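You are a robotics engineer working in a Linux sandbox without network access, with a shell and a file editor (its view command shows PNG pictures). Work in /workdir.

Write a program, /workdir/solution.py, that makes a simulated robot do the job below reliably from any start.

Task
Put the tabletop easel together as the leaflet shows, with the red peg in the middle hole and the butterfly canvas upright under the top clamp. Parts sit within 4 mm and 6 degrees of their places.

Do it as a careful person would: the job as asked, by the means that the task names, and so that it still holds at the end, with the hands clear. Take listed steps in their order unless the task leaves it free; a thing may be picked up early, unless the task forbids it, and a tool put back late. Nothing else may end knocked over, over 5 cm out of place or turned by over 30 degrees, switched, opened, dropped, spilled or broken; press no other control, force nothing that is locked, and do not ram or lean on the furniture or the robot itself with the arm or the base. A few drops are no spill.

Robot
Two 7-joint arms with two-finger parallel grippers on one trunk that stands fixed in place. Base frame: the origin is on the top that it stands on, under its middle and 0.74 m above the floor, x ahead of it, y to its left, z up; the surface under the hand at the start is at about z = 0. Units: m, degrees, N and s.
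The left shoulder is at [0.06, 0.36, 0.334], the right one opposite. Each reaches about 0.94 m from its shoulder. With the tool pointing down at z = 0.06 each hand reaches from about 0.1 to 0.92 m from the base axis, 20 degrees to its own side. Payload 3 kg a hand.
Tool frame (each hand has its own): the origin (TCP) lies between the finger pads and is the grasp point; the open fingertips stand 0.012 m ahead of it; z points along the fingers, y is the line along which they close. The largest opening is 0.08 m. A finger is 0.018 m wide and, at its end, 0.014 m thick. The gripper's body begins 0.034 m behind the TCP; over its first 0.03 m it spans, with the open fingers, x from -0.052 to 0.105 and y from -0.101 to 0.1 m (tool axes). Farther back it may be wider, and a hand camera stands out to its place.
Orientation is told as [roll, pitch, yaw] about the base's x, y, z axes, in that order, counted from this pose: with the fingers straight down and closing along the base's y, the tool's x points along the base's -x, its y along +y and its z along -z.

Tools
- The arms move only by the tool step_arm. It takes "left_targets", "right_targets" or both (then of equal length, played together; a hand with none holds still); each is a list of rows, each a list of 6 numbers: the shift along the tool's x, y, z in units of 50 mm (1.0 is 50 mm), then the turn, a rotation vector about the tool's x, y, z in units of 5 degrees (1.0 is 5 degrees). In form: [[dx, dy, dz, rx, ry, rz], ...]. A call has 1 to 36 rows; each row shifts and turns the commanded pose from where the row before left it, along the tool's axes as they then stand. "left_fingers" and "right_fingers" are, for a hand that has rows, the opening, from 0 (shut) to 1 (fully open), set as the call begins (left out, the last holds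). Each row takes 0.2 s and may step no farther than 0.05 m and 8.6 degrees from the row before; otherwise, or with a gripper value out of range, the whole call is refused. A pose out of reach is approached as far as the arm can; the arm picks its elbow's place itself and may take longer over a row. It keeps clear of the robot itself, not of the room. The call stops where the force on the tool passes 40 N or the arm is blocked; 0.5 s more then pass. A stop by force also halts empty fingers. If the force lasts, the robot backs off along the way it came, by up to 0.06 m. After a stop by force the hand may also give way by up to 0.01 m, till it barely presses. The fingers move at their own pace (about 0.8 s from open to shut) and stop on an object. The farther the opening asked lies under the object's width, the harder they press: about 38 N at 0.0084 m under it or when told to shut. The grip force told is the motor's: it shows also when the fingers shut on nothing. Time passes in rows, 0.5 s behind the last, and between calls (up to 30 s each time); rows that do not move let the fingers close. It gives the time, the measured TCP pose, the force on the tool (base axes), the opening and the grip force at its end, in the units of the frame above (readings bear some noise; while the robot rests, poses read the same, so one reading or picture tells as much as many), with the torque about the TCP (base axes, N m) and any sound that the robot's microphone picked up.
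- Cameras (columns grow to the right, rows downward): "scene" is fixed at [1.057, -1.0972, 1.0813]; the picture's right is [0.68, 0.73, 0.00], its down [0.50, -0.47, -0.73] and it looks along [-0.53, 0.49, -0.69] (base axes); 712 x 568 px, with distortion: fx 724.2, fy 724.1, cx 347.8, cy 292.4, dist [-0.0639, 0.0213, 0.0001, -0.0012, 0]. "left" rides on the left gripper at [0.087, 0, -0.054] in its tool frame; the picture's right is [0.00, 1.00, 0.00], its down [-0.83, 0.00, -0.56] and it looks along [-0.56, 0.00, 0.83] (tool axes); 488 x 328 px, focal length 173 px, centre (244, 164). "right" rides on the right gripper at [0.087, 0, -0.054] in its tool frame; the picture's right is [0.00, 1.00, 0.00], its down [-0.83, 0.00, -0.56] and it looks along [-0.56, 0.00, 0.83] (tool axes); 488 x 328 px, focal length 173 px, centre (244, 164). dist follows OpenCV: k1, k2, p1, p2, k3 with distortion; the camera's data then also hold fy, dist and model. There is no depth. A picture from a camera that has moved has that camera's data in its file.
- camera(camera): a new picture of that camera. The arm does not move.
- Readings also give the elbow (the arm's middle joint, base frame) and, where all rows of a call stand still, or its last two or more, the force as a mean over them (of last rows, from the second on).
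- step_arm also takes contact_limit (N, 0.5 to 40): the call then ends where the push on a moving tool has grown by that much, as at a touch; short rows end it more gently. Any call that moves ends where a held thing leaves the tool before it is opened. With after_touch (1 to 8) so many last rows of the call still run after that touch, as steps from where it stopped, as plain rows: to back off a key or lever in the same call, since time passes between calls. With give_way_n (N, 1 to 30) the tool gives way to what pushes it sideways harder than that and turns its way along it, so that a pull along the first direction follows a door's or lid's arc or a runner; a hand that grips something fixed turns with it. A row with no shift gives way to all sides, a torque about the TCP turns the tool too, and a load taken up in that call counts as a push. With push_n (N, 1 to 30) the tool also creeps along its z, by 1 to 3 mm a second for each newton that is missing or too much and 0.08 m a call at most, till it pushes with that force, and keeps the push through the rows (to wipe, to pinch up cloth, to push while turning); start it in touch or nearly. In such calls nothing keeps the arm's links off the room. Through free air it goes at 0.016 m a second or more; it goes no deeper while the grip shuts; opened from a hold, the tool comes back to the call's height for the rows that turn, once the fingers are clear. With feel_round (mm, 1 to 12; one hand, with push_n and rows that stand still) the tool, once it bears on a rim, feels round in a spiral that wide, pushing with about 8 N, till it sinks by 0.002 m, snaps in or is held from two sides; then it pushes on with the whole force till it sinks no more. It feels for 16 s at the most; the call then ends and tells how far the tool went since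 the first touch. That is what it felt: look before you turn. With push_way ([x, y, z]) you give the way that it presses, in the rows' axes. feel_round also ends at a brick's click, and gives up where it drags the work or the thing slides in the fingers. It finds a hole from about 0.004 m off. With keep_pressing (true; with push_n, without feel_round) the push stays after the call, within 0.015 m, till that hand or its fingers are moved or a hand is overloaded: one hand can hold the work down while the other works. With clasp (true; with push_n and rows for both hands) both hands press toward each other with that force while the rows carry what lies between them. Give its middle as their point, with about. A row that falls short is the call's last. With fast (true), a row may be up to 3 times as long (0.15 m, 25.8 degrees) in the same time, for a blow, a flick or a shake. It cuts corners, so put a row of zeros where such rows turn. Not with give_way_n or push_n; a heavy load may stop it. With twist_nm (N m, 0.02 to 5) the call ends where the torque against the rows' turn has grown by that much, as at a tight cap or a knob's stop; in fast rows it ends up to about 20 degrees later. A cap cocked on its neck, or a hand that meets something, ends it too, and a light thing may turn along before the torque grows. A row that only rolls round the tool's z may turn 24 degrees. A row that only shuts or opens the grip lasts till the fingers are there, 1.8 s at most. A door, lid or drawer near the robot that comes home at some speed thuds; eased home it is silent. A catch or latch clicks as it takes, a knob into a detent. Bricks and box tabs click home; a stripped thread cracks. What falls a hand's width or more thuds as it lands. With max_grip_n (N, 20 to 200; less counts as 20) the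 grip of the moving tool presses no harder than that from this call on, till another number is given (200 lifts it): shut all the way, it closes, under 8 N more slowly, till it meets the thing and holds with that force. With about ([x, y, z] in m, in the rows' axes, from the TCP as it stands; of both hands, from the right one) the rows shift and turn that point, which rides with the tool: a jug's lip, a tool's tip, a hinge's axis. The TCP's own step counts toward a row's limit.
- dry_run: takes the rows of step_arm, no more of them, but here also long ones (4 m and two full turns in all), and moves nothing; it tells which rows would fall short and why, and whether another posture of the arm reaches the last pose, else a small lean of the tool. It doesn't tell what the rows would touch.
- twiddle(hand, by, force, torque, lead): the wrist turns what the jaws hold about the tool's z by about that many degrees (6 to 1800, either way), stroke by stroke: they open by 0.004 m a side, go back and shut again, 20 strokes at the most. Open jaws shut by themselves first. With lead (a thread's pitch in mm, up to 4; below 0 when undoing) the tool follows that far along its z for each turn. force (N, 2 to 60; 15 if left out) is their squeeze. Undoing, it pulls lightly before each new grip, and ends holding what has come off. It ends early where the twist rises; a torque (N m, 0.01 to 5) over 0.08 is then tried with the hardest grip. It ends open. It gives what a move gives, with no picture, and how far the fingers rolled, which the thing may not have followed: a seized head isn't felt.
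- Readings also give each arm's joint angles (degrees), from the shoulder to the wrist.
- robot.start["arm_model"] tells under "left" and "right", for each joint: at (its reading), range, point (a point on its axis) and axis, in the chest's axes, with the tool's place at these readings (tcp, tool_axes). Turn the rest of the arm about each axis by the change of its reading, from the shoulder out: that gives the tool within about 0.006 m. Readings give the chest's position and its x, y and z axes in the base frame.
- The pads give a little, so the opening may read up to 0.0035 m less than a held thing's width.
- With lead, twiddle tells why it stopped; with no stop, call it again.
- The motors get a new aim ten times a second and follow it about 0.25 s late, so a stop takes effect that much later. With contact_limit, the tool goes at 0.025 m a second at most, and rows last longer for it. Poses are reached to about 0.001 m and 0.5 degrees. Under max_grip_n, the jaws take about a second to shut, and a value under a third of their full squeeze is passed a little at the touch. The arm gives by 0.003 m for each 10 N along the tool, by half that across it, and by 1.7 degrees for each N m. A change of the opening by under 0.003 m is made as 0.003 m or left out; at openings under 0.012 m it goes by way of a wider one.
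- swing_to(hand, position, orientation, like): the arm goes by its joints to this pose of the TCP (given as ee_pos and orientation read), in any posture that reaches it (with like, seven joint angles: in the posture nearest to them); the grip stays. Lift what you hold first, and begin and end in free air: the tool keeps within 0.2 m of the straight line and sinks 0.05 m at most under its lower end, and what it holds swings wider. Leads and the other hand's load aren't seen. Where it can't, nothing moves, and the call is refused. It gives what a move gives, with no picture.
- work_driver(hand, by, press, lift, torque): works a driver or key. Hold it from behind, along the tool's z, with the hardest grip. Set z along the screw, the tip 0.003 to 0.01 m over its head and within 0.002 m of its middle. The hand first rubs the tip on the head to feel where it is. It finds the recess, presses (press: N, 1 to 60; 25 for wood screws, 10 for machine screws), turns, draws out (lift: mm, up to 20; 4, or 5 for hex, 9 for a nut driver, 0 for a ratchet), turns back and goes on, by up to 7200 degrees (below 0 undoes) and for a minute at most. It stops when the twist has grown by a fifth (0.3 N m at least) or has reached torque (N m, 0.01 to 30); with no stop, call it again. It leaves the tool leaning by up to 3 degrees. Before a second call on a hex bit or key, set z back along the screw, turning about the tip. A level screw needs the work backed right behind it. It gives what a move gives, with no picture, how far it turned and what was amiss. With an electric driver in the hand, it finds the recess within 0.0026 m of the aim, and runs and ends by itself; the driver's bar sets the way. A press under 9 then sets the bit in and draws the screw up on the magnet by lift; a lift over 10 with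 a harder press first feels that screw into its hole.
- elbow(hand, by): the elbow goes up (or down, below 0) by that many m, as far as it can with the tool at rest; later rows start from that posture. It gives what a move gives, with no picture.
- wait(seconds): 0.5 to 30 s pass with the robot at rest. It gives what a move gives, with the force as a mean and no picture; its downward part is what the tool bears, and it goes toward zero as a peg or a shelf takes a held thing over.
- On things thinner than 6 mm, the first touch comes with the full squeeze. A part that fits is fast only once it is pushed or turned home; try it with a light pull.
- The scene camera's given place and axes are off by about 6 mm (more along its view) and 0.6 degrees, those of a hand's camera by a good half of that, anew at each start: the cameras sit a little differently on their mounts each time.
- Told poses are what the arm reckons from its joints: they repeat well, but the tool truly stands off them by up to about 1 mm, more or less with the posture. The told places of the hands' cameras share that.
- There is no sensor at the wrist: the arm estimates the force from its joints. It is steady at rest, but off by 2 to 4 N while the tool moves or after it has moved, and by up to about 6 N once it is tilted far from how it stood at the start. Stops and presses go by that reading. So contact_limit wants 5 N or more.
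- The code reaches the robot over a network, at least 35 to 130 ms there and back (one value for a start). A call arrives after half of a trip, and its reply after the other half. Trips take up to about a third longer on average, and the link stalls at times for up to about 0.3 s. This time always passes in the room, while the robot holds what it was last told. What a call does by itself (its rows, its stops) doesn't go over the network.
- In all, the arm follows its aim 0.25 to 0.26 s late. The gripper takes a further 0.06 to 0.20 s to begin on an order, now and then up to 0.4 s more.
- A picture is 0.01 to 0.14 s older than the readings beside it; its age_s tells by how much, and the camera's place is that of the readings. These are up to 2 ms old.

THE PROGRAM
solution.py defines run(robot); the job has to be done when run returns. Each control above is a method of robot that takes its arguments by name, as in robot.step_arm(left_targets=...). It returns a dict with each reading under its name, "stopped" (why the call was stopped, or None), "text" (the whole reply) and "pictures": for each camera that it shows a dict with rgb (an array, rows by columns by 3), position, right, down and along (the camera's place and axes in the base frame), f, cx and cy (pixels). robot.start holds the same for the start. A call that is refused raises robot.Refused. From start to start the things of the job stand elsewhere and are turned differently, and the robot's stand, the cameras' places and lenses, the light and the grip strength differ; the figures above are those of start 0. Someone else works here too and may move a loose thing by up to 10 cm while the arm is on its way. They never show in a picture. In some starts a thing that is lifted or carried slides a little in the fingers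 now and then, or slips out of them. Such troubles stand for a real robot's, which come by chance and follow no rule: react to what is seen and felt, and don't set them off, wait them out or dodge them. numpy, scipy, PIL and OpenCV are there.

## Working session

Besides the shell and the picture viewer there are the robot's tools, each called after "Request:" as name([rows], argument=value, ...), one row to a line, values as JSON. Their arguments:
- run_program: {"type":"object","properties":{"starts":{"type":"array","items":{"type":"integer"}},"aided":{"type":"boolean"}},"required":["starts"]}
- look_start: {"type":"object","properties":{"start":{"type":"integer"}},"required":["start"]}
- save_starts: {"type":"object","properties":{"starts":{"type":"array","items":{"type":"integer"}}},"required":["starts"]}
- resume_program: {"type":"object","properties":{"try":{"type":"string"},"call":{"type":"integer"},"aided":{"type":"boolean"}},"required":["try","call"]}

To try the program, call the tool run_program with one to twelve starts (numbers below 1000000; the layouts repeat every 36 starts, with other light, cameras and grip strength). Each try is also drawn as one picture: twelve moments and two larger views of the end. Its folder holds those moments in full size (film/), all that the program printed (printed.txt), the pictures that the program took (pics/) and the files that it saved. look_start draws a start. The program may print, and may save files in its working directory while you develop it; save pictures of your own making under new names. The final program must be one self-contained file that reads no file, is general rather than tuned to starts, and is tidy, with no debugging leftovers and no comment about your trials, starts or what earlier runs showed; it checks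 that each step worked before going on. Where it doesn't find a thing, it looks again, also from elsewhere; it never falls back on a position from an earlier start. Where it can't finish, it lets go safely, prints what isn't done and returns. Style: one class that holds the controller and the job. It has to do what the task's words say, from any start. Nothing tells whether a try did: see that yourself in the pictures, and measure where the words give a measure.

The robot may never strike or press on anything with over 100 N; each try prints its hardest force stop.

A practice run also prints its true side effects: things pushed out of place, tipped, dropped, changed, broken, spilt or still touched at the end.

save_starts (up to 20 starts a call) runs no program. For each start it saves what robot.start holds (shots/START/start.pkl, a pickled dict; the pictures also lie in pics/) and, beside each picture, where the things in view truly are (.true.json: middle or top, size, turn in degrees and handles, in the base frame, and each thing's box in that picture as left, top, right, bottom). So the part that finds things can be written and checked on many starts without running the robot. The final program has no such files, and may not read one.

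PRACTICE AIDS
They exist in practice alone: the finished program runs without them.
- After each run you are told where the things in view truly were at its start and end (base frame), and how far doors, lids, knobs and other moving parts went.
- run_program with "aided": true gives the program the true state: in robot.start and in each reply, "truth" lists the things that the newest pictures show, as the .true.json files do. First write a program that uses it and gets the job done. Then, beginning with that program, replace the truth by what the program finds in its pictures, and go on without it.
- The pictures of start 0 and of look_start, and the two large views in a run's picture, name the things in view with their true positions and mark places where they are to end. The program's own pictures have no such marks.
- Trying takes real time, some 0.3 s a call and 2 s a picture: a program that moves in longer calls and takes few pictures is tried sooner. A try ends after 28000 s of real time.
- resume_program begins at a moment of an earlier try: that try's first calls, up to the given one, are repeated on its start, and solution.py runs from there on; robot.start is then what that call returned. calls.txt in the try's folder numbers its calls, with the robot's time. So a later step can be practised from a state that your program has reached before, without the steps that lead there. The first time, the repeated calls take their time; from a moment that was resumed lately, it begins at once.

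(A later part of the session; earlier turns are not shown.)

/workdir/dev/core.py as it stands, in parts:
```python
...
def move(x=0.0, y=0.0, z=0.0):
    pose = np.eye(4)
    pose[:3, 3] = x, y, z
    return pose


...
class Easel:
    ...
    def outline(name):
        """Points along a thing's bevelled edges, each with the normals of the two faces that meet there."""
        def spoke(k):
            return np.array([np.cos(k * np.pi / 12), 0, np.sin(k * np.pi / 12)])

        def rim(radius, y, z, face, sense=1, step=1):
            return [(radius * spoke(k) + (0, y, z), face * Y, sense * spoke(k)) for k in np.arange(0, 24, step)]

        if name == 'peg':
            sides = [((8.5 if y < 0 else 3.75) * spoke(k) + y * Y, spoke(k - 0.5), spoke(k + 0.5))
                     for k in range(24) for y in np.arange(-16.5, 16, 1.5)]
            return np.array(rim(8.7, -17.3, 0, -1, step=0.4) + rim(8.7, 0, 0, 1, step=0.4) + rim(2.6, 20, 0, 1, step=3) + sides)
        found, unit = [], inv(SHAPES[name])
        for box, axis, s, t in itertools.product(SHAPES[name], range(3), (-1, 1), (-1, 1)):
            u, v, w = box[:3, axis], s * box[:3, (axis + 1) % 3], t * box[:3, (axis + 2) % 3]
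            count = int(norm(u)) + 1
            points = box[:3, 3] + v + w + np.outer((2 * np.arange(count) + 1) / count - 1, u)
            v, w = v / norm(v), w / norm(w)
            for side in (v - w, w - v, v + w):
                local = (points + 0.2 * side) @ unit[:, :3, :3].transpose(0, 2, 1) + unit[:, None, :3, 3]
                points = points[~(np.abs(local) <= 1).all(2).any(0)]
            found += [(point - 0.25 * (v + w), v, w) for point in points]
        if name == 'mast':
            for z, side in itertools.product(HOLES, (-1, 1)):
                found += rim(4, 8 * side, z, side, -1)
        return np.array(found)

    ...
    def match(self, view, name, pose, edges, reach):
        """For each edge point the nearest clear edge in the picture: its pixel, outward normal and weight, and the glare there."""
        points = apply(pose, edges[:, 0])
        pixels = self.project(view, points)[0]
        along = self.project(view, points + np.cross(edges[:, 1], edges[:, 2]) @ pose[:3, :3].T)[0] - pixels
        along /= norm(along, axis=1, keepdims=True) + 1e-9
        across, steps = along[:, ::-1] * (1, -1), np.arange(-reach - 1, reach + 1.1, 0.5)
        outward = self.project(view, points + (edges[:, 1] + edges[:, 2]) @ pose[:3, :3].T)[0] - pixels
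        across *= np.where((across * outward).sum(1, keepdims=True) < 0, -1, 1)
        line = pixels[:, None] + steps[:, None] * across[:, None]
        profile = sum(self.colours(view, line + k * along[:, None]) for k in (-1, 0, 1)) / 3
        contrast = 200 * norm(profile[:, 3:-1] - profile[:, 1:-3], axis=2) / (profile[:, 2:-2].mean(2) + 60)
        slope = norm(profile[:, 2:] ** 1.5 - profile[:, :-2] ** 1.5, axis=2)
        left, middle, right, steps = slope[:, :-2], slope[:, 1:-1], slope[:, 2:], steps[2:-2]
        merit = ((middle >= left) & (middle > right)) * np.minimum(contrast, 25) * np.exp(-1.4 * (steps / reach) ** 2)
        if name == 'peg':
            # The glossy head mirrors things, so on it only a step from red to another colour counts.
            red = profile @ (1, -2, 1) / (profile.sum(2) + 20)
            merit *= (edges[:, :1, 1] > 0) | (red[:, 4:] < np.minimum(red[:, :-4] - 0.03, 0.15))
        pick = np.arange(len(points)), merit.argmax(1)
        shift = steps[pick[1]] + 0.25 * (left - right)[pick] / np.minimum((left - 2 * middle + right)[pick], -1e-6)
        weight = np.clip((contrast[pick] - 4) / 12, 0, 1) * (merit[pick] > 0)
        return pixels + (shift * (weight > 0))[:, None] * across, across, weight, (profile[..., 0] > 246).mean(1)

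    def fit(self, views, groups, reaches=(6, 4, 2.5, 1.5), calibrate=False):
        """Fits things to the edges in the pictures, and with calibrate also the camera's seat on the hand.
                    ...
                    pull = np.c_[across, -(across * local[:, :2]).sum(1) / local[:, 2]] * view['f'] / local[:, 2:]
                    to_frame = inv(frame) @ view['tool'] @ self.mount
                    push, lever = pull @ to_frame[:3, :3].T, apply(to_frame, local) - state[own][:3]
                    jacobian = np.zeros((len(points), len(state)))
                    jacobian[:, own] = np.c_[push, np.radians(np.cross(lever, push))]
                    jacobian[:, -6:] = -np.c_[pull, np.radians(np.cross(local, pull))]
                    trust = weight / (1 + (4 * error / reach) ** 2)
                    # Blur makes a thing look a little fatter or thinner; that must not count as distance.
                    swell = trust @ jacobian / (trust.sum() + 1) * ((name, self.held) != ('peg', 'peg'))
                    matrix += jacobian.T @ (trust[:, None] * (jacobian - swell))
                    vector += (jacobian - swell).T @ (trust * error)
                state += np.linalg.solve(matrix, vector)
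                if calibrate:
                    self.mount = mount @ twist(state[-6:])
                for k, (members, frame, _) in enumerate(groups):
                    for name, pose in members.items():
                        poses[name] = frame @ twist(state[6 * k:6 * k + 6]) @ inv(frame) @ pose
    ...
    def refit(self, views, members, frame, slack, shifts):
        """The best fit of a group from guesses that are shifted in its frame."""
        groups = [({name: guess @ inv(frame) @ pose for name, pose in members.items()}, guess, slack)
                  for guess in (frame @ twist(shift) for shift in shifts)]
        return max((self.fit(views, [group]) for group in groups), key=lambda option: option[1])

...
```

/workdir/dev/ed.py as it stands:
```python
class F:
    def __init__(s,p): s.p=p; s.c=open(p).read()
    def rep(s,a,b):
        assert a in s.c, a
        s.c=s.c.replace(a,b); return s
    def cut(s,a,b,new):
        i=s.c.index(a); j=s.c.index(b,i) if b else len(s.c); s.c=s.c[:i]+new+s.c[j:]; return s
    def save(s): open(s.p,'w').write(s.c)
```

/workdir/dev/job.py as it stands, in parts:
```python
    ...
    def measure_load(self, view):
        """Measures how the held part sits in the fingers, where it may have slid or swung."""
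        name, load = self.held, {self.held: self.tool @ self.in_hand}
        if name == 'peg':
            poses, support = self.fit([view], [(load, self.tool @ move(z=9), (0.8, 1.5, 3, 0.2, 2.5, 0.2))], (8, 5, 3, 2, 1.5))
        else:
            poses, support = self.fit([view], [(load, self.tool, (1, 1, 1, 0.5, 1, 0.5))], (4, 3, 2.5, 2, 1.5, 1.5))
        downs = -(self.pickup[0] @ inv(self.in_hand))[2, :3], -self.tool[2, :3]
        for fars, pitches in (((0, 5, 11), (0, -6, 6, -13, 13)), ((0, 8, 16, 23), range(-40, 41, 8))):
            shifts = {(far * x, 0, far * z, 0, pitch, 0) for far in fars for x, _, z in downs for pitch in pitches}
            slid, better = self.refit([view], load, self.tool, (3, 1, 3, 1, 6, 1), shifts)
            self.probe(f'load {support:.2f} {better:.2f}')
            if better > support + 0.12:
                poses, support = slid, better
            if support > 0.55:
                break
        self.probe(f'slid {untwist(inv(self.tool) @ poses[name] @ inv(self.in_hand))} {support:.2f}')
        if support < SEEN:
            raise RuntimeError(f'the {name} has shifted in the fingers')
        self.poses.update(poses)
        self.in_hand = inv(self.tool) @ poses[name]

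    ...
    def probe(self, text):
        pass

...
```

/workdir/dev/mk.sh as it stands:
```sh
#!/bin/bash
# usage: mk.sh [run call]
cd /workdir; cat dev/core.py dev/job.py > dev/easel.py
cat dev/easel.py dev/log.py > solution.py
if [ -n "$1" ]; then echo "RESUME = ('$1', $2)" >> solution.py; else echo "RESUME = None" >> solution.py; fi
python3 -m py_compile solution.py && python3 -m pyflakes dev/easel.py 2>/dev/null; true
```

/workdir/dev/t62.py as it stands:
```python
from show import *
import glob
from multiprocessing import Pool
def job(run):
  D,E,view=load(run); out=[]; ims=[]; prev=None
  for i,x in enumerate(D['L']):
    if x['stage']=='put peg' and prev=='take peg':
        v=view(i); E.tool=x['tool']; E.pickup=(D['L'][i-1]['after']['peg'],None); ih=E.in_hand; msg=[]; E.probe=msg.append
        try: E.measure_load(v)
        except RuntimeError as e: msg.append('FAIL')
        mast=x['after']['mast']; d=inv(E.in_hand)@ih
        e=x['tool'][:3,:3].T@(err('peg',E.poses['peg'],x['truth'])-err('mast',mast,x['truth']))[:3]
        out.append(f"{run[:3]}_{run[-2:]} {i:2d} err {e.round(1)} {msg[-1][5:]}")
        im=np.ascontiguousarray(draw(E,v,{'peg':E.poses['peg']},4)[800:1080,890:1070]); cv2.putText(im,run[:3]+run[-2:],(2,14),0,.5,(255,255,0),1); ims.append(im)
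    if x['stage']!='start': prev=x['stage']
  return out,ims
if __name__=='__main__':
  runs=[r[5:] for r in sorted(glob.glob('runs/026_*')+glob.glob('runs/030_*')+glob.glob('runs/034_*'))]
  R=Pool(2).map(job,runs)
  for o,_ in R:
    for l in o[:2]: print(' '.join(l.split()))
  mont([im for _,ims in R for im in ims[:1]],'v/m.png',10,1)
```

View /workdir/v/m.png

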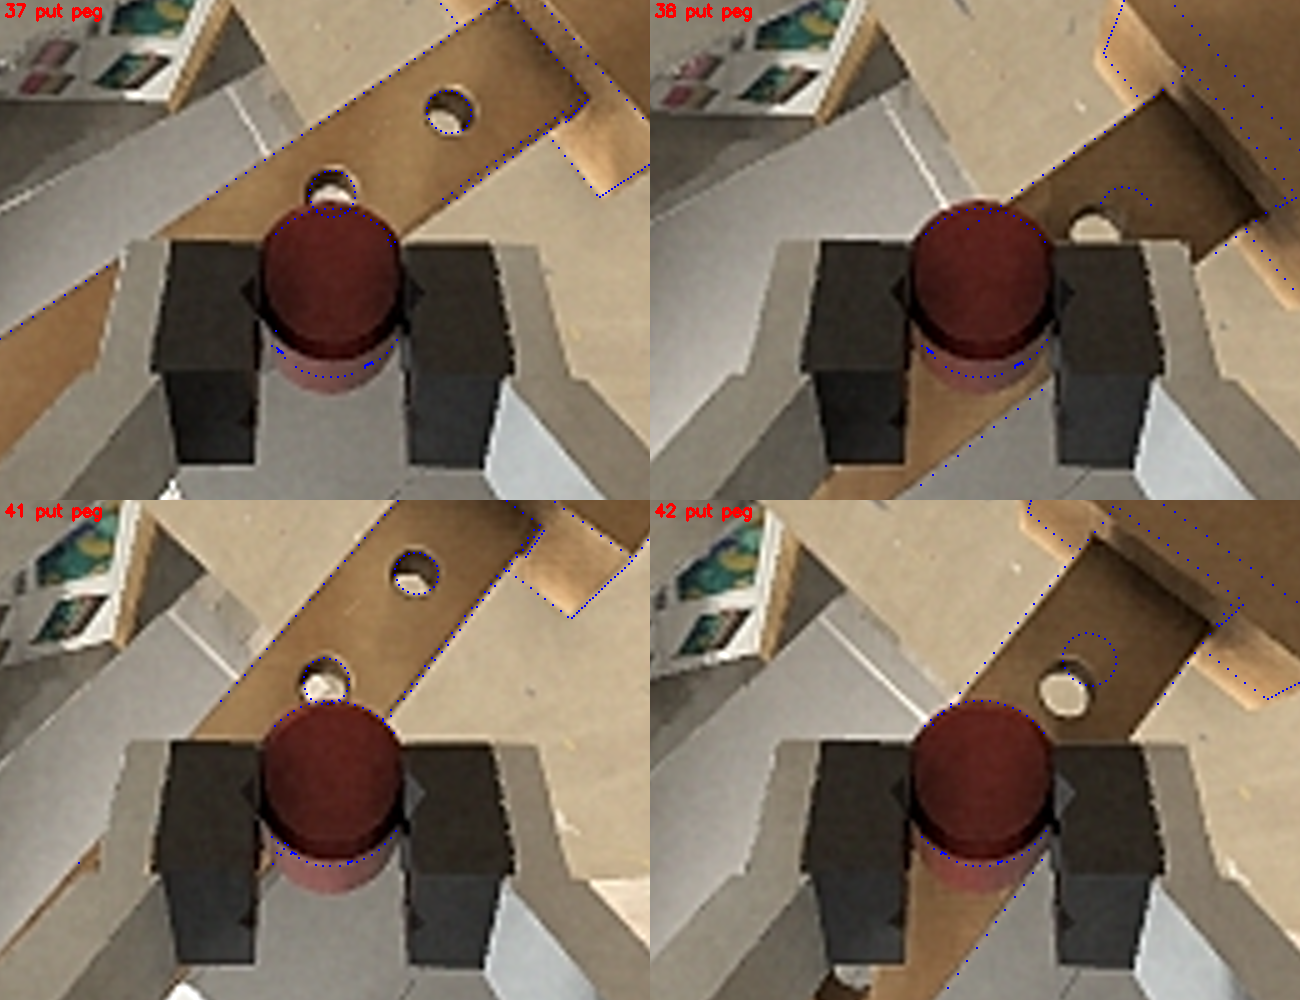

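```bash
cd /workdir && sed -i "s/mast=x\['after'\]\['mast'\]; d=/mast=x['after'].get('mast',E.poses['mast']); d=/" dev/t62.py && OMP_NUM_THREADS=1 python3 dev/t62.py
```

```text
026_61 18 err [ 2.3 -0.3 -2.5] [-0.4 -0.6 0.9 0. 1.5 0. ] 0.60
026_62 18 err [ 2.1 -0.8 -3.6] [-1. -1.4 1. -0. 3.1 -0. ] 0.71
026_62 29 err [ 1. -0.5 2.3] [-3.7 -1.1 3.3 0.2 10.5 -0. ] 0.74
026_63 20 err [1.1 0.5 2.1] [-2. -0.3 1.4 -0. 10. -0.1] 0.82
026_64 20 err [ 0.8 -0.4 -0.3] [ 0.3 -0.1 0.7 0. -0.9 0. ] 0.65
026_65 24 err [ 0.7 -0.2 3. ] [-2.2 -0.1 1.6 -0. 11.6 -0. ] 0.81
026_66 24 err [ 1.9 0.1 -2.4] [-0.1 -0.8 -0.3 0. 0.7 0. ] 0.70
026_67 18 err [ 1.2 -0.3 2.2] [-0.9 -1. 0.1 0.1 7.9 -0.1] 0.75
026_68 20 err [ 1.7 -0.7 2.5] [-1.4 -0.3 1.3 0. 10.4 -0. ] 0.81
026_69 18 err [ 2. -0.3 2.6] [-1.9 -0.6 1. 0.1 9.9 -0.1] 0.80
026_70 18 err [ 1.5 -0.3 2.3] [-3.3 -0.4 1.7 0.1 13.6 -0.1] 0.75
026_71 18 err [ 0.6 -0.2 -0.8] [ 0.2 0.1 0.4 0. -0.6 0. ] 0.72
030_60 25 err [ 1.1 -0.6 2.1] [-1.9 -0.1 2.3 -0. 9.8 -0. ] 0.83
030_72 18 err [ 0.6 -1. -0.9] [ 0.1 -0.9 0.3 0. -0.2 0. ] 0.71
030_73 18 err [ 0.5 -0.2 -1. ] [ 0.3 -0.2 0.3 -0. -0.5 -0. ] 0.68
030_74 18 err [ 1.1 0. -1.1] [-0.2 -0.1 -0.2 0. 0.8 0. ] 0.68
030_75 18 err [-0.5 0.1 -0.6] [ 0.1 -0.1 0.2 -0. -0.4 -0. ] 0.71
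030_76 18 err [ 0.7 -0.3 -2.8] [-0.4 -0.7 3.8 -0. 2.4 -0. ] 0.65
030_76 57 err [-2.3 -0.6 -0.1] [-0.2 -0.6 3. 0. 1.5 0. ] 0.65
030_77 27 err [-0.2 -0.7 -0.4] [ 0.3 0.1 0.4 0. -0.8 0. ] 0.66
030_78 18 err [ 2.4 -0. -1.4] [-1. -0.9 0.9 -0. 3.7 -0. ] 0.72
030_78 41 err [-0.2 -0.6 -0.1] [-0.1 -0.7 0.1 0. 0.6 0. ] 0.70
034_76 36 err [ 0.1 -0.6 -0.9] [ 0.2 -0.4 -0.2 0. -0.6 0. ] 0.61
034_77 18 err [ 1. 0.1 -1.3] [ 0.1 0.2 0.3 -0. -0.2 -0. ] 0.74
034_78 18 err [ 0.2 0.2 -0.4] [-0.2 -0.6 -0.9 -0. 0.6 -0. ] 0.70
034_78 30 err [ 0.5 -0.2 -1.2] [-0.3 -0.4 2.1 -0. 1.8 -0. ] 0.63
034_79 36 err [ 2.2 -0.2 1. ] [-0.2 -0.2 -0.5 -0. 8. -0.1] 0.78
034_79 47 err [ 0.5 0.1 -1. ] [-0.1 -0.3 0.2 0. -0.1 0. ] 0.72
034_80 18 err [ 0.3 -0.3 0.5] [ 0.1 0.3 -0.9 -0. 2.2 -0. ] 0.71
034_81 18 err [ 0.3 -0.2 -2. ] [-0.1 -0.5 -0.1 0. 0.3 0. ] 0.71
034_82 36 err [ 1.7 -0.9 1.3] [-1.1 -0.2 0.4 -0. 9.8 -0.1] 0.83
034_82 47 err [ 0.9 -0.3 2.3] [-0.5 -0.2 2.1 -0.1 10.5 -0.1] 0.80
034_83 18 err [ 0.5 -0.5 -1.9] [ 0.2 -0.8 -0.5 0. -0.7 0. ] 0.60
```

View /workdir/v/m.png

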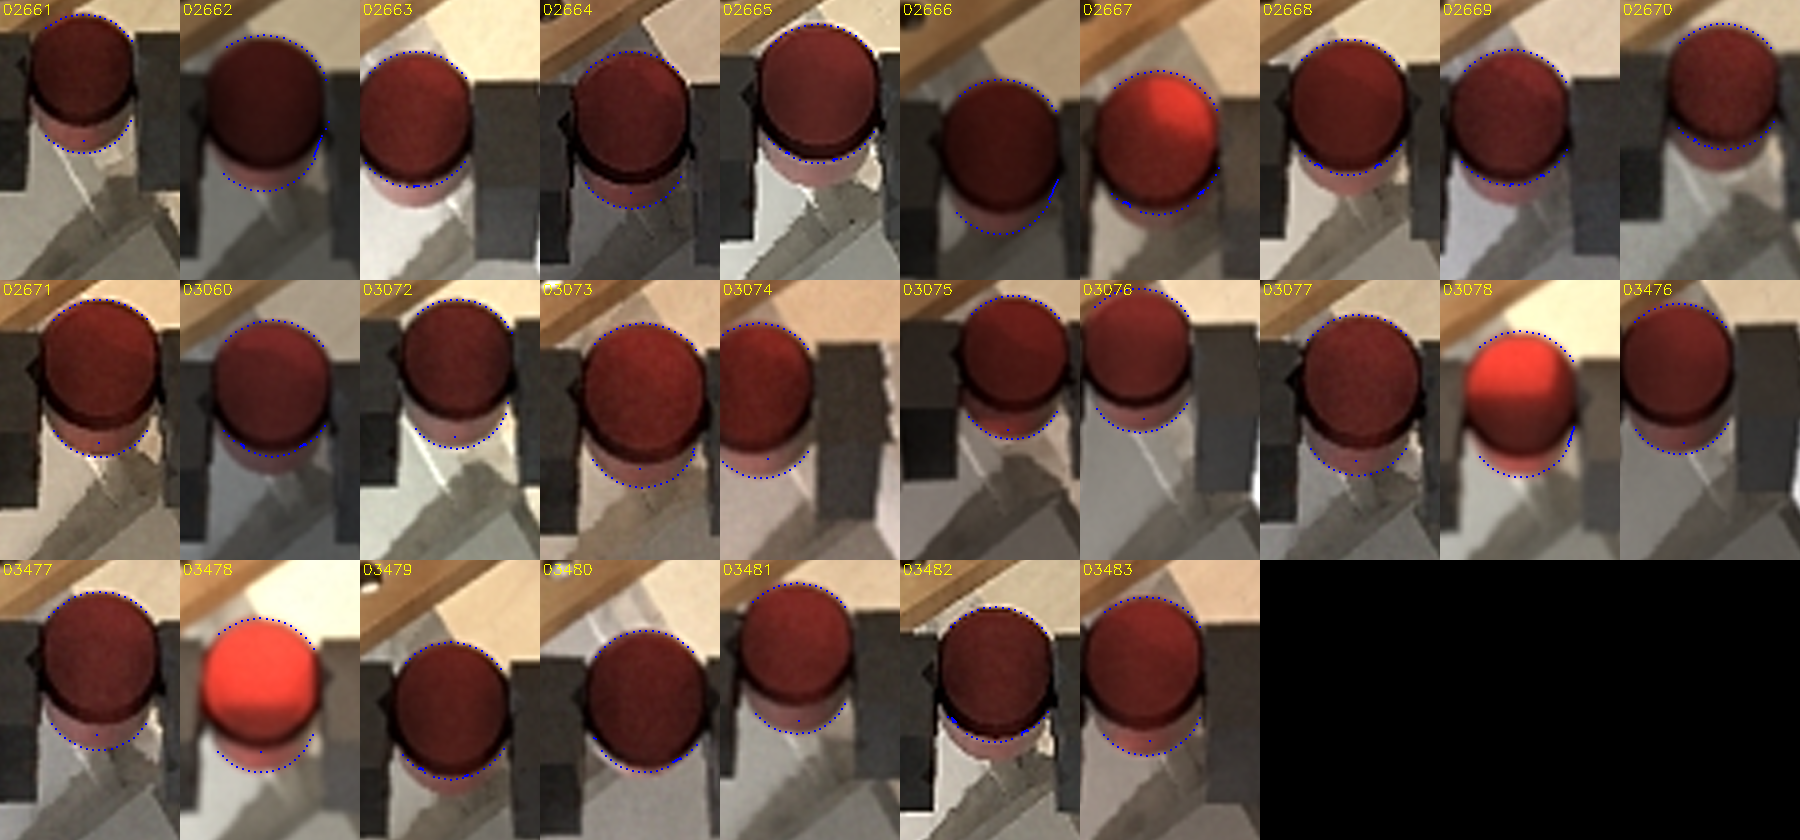

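```bash
cd /workdir && python3 - <<'E'
import sys; sys.path.insert(0,'dev')
from ed import F
f=F('dev/core.py')
f.rep("""            merit *= (edges[:, :1, 1] > 0) | (red[:, 4:] < np.minimum(red[:, :-4] - 0.03, 0.15))
""","""            beyond = np.pad(red, ((0, 0), (0, 2)), 'edge')[:, 6:]
            merit *= (edges[:, :1, 1] > 0) | (beyond < np.minimum(red[:, :-4] - 0.03, 0.07))
""")
f.save()
E
dev/mk.sh; OMP_NUM_THREADS=1 python3 dev/t62.py
```

```text
026_61 18 err [ 2.4 -0.4 -2.5] [-0.3 -0.7 0.9 -0. 1.4 0. ] 0.61
026_62 18 err [ 2.1 -0.9 -3.7] [-1. -1.5 1. -0. 3.1 -0. ] 0.72
026_62 29 err [ 2.1 -0.4 -2.3] [-0.2 -1. 0.6 0. 0.8 0. ] 0.55
026_63 20 err [ 0.6 0.3 -1.3] [ 0.2 -0.4 0.1 0. -0.6 0. ] 0.67
026_64 20 err [ 0.9 -0.4 -0.3] [ 0.3 -0.1 0.7 -0. -1. -0. ] 0.69
026_65 24 err [ 0. -0.2 -1. ] [ 0.3 -0.1 0.3 0. -1. 0. ] 0.67
026_66 24 err [ 1.9 0.1 -2.4] [-0.1 -0.8 -0.3 0. 0.7 0. ] 0.70
026_67 18 err [ 0.3 -0.3 -0.1] [ 0.1 -1. -0.3 -0. -0.6 -0. ] 0.58
026_68 20 err [ 0.8 -0.7 -0.6] [ 0.1 -0.3 0.4 -0. -0.3 -0. ] 0.66
026_69 18 err [ 1.4 -0.4 -0.6] [ 0.2 -0.7 -0.1 0. -0.3 0. ] 0.58
026_70 18 err [ 1.3 -0.4 -2.3] [-0.2 -0.5 -0.5 0. 0.5 0. ] 0.69
026_71 18 err [ 0.6 -0.2 -0.8] [ 0.2 0.1 0.4 0. -0.6 0. ] 0.72
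030_60 25 err [ 0.6 -0.7 -1. ] [ 0.1 -0.1 1.1 0. 0.2 0. ] 0.66
030_72 18 err [ 0.6 -1. -0.9] [ 0.1 -0.9 0.3 0. -0.2 0. ] 0.71
030_73 18 err [ 0.5 -0.2 -1. ] [ 0.3 -0.2 0.3 -0. -0.5 -0. ] 0.70
030_74 18 err [ 1.1 0. -1.1] [-0.2 -0.1 -0.2 0. 0.8 0. ] 0.68
030_75 18 err [-0.5 0.1 -0.6] [ 0.1 -0.1 0.2 -0. -0.4 -0. ] 0.71
030_76 18 err [ 0.7 -0.3 -2.8] [-0.4 -0.7 3.8 -0. 2.4 -0. ] 0.65
030_76 57 err [-2.3 -0.6 -0.1] [-0.2 -0.6 3. 0. 1.3 0. ] 0.64
030_77 27 err [-0.2 -0.7 -0.4] [ 0.3 0.1 0.4 0. -0.8 0. ] 0.66
030_78 18 err [ 2.4 -0. -1.4] [-1. -0.9 0.9 -0. 3.8 -0. ] 0.72
030_78 41 err [-0.2 -0.6 -0.1] [-0.1 -0.8 0.1 0. 0.5 0. ] 0.70
034_76 36 err [ 0.1 -0.6 -0.9] [ 0.2 -0.4 -0.2 0. -0.7 0. ] 0.59
034_77 18 err [ 1. 0.1 -1.3] [ 0.1 0.2 0.3 -0. -0.2 -0. ] 0.74
034_78 18 err [ 0.2 0.2 -0.4] [-0.2 -0.6 -0.9 -0. 0.6 -0. ] 0.70
034_78 30 err [ 0.5 -0.2 -1.2] [-0.3 -0.5 2.1 -0. 1.8 -0. ] 0.65
034_79 36 err [ 0.4 -0.2 -0.7] [ 0.2 -0.2 -0.1 -0. -1.2 -0. ] 0.65
034_79 47 err [ 0.5 0.1 -1. ] [-0.1 -0.3 0.2 0. -0.1 0. ] 0.74
034_80 18 err [ 0.3 -0.3 0.5] [ 0.1 0.3 -0.9 -0. 2.2 -0. ] 0.71
034_81 18 err [ 0.3 -0.2 -2. ] [-0.1 -0.5 -0.1 0. 0.3 0. ] 0.74
034_82 36 err [ 0.5 -0.9 -1.5] [ 0.3 -0.3 -0.1 0. -0.9 0. ] 0.65
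034_82 47 err [-1. -0.4 -0.1] [ 0.3 -0.2 2.2 0. -0.7 0. ] 0.63
034_83 18 err [ 0.5 -0.5 -1.9] [ 0.2 -0.8 -0.5 0. -0.6 0. ] 0.62
```

```bash
cd /workdir && sed -i 's/(0.8, 1.5, 3, 0.2, 2.5, 0.2)/(0.8, 1.5, 3, 0.2, 0.5, 0.2)/' dev/job.py && dev/mk.sh; OMP_NUM_THREADS=1 python3 dev/t62.py | cut -c1-70 | awk 'NR%1==0' | paste - - | cut -c1-150
```

```text
026_61 18 err [ 2. -0.4 -2.4] [-0.4 -0.7 1.3 -0. 0.1 -0. ] 0.62	026_62 18 err [ 0.5 -0.7 -2.6] [-2.5 -1.2 2.2 0.2 2.5 0.1] 0.76
026_62 29 err [ 1.9 -0.5 -2.3] [-0.2 -1. 0.8 -0. 0.1 -0. ] 0.55	026_63 20 err [ 0.8 0.3 -1.4] [ 0.3 -0.4 -0.1 0. -0.1 0. ] 0.67
026_64 20 err [ 1.2 -0.4 -0.4] [ 0.4 -0.1 0.4 0. -0.1 0. ] 0.69	026_65 24 err [ 0.3 -0.2 -1.1] [ 0.5 -0.2 0. 0. -0.1 0. ] 0.65
026_66 24 err [ 1.7 0.1 -2.4] [-0.2 -0.8 -0.1 0. 0.1 0. ] 0.68	026_67 18 err [ 0.5 -0.3 -0.1] [ 0.2 -1. -0.5 -0. -0.1 -0. ] 0.57
026_68 20 err [ 0.9 -0.7 -0.6] [ 0.2 -0.3 0.3 -0. -0. -0. ] 0.66	026_69 18 err [ 1.5 -0.4 -0.6] [ 0.2 -0.7 -0.2 0. -0. 0. ] 0.58
026_70 18 err [ 1.2 -0.4 -2.3] [-0.2 -0.5 -0.3 0. 0.1 0. ] 0.69	026_71 18 err [ 0.8 -0.2 -0.9] [ 0.3 0.1 0.3 0. -0.1 0. ] 0.72
030_60 25 err [ 0.5 -0.7 -1. ] [ 0.1 -0.1 1.1 0. 0. 0. ] 0.66	030_72 18 err [ 0.7 -1. -1. ] [ 0.1 -0.9 0.2 0. -0. 0. ] 0.71
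030_73 18 err [ 0.7 -0.2 -1.1] [ 0.4 -0.2 0.2 -0. -0.1 -0. ] 0.70	030_74 18 err [ 0.8 0. -1.1] [-0.3 -0.1 0. 0. 0.1 0. ] 0.66
030_75 18 err [-0.4 0.1 -0.6] [ 0.2 -0.1 0.1 -0. -0.1 -0. ] 0.74	030_76 18 err [ 0.4 -0.5 -2.8] [-0.2 -0.8 4.3 -0. 0.1 -0. ] 0.58
030_76 57 err [-2.5 -0.7 -0. ] [-0.2 -0.7 3.3 -0. 0.1 -0. ] 0.63	030_77 27 err [ 0. -0.7 -0.4] [ 0.4 0.1 0.2 0. -0.1 0. ] 0.66
030_78 18 err [-4.3 0.1 2.1] [-6. -0.8 6. 0.1 -2.9 -0.1] 0.75	030_78 41 err [-0.4 -0.6 -0. ] [-0.1 -0.8 0.2 0. 0.1 0. ] 0.70
034_76 36 err [ 0.3 -0.5 -0.9] [ 0.2 -0.4 -0.4 0. -0.1 0. ] 0.61	034_77 18 err [ 1.1 0.1 -1.3] [ 0.1 0.2 0.2 -0. -0. -0. ] 0.74
034_78 18 err [-0. 0.2 -0.4] [-0.3 -0.6 -0.7 -0. 0.1 -0. ] 0.70	034_78 30 err [ 0. -0.3 -1.1] [-0.3 -0.6 2.6 -0. 0.2 -0. ] 0.62
034_79 36 err [ 0.8 -0.2 -0.8] [ 0.4 -0.2 -0.4 0. -0.2 0. ] 0.63	034_79 47 err [ 0.5 0.1 -1. ] [-0. -0.3 0.2 0. -0. 0. ] 0.72
034_80 18 err [ 1.3 -0.3 0. ] [ 0.9 0.3 -1.5 -0.1 2.6 -0.1] 0.79	034_81 18 err [ 0.2 -0.2 -1.9] [-0.1 -0.5 0. 0. 0. 0. ] 0.75
034_82 36 err [ 0.7 -1. -1.5] [ 0.4 -0.3 -0.3 0. -0.1 0. ] 0.66	034_82 47 err [-0.8 -0.4 -0.1] [ 0.4 -0.2 2. 0. -0.1 0. ] 0.63
034_83 18 err [ 0.7 -0.5 -1.9] [ 0.3 -0.8 -0.7 0. -0.1 0. ] 0.62	
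```

```bash
cd /workdir && python3 - <<'E'
import sys; sys.path.insert(0,'dev')
from ed import F
F('dev/core.py').rep(" * ((name, self.held) != ('peg', 'peg'))","").save()
f=F('dev/job.py')
f.cut("        if name == 'peg':\n            poses, support = self.fit([view], [(load,","        self.probe(f'slid","""        if name == 'peg':
            poses, support = self.fit([view], [(load, self.tool @ move(z=9), (0.8, 1.5, 3, 0.2, 0.5, 0.2))], (8, 5, 3, 2, 1.5))
        else:
            poses, support = self.fit([view], [(load, self.tool, (1, 1, 1, 0.5, 1, 0.5))], (4, 3, 2.5, 2, 1.5, 1.5))
            downs = -(self.pickup[0] @ inv(self.in_hand))[2, :3], -self.tool[2, :3]
            for fars, pitches in (((0, 5, 11), (0, -6, 6, -13, 13)), ((0, 8, 16, 23), range(-40, 41, 8))):
                shifts = {(far * x, 0, far * z, 0, pitch, 0) for far in fars for x, _, z in downs for pitch in pitches}
                slid, better = self.refit([view], load, self.tool, (3, 1, 3, 1, 6, 1), shifts)
                self.probe(f'load {support:.2f} {better:.2f}')
                if better > support + 0.12:
                    poses, support = slid, better
                if support > 0.55:
                    break
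""").save()
E
dev/mk.sh; OMP_NUM_THREADS=1 python3 dev/t62.py | cut -c1-70 | paste - - | cut -c1-150
```

```text
026_61 18 err [ 2.4 -0.3 -2.8] [ 0. -0.6 0.9 0. 0. 0. ] 0.63	026_62 18 err [ 2.3 -0.4 -4.5] [-0.1 -1. 0.8 -0. 0. -0. ] 0.67
026_62 29 err [ 2.1 -0.4 -2.5] [ 0. -1. 0.7 -0. 0. 0. ] 0.57	026_63 20 err [ 0.5 0.3 -1.2] [ 0. -0.4 0.1 0. 0. 0. ] 0.67
026_64 20 err [ 0.8 -0.4 -0.1] [ 0.1 -0.1 0.7 0. 0. 0. ] 0.67	026_65 24 err [-0.1 -0.2 -0.8] [ 0. -0.1 0.3 0. -0. 0. ] 0.65
026_66 24 err [ 1.8 0.2 -2.5] [-0. -0.8 -0.2 0. 0. 0. ] 0.69	026_67 18 err [ 0.3 -0.3 0. ] [-0. -1. -0.4 -0. -0. -0. ] 0.58
026_68 20 err [ 0.7 -0.7 -0.5] [ 0. -0.3 0.4 -0. 0. -0. ] 0.66	026_69 18 err [ 1.3 -0.4 -0.5] [ 0. -0.7 -0.1 0. 0. 0. ] 0.58
026_70 18 err [ 1.3 -0.4 -2.4] [-0. -0.5 -0.5 0. 0. 0. ] 0.67	026_71 18 err [ 0.5 -0.2 -0.7] [0. 0.1 0.4 0. 0. 0. ] 0.73
030_60 25 err [ 0.5 -0.7 -1. ] [ 0.1 -0.1 1.1 0. 0. 0. ] 0.66	030_72 18 err [ 0.6 -1. -0.9] [ 0. -0.9 0.3 0. -0. 0. ] 0.71
030_73 18 err [ 0.4 -0.2 -0.9] [ 0. -0.2 0.4 -0. 0. -0. ] 0.70	030_74 18 err [ 1.1 0. -1.2] [-0. -0.1 -0.1 0. 0. 0. ] 0.65
030_75 18 err [-0.5 0.1 -0.5] [ 0. -0.1 0.2 -0. -0. -0. ] 0.69	030_76 18 err [ 0.8 -0.3 -3.2] [ 0.2 -0.7 3.9 -0. 0. -0. ] 0.64
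030_76 57 err [-2.3 -0.6 -0.4] [ 0.1 -0.6 3. 0. 0. 0. ] 0.63	030_77 27 err [-0.3 -0.7 -0.2] [0. 0.2 0.4 0. 0. 0. ] 0.66
030_78 18 err [ 2.4 0.1 -2. ] [-0. -0.7 1.1 -0. 0. -0. ] 0.73	030_78 41 err [-0.2 -0.6 -0.1] [ 0. -0.7 0.1 0. 0. 0. ] 0.70
034_76 36 err [ 0.1 -0.6 -0.8] [-0. -0.4 -0.2 0. 0. 0. ] 0.60	034_77 18 err [ 1. 0.1 -1.3] [ 0. 0.2 0.3 -0. 0. -0. ] 0.74
034_78 18 err [ 0.2 0.2 -0.5] [-0.1 -0.6 -0.9 -0. 0. -0. ] 0.69	034_78 30 err [ 0.4 -0.2 -1.4] [ 0.1 -0.5 2.3 -0. 0. -0. ] 0.62
034_79 36 err [ 0.5 -0.2 -0.6] [ 0. -0.2 -0.2 0. -0. 0. ] 0.64	034_79 47 err [ 0.6 0.1 -1. ] [ 0. -0.3 0.2 0. -0. 0. ] 0.74
034_80 18 err [-0.4 -0.2 0.5] [-0.1 0.4 -0.5 -0. 0.1 -0. ] 0.58	034_81 18 err [ 0.3 -0.2 -2. ] [-0. -0.5 -0.1 0. 0. 0. ] 0.71
034_82 36 err [ 0.4 -0.9 -1.3] [ 0. -0.3 -0.1 0. 0. 0. ] 0.66	034_82 47 err [-1.1 -0.4 0.1] [ 0.1 -0.2 2.2 0. 0. 0. ] 0.63
034_83 18 err [ 0.5 -0.5 -1.7] [ 0. -0.8 -0.5 0. 0. 0. ] 0.62	
```

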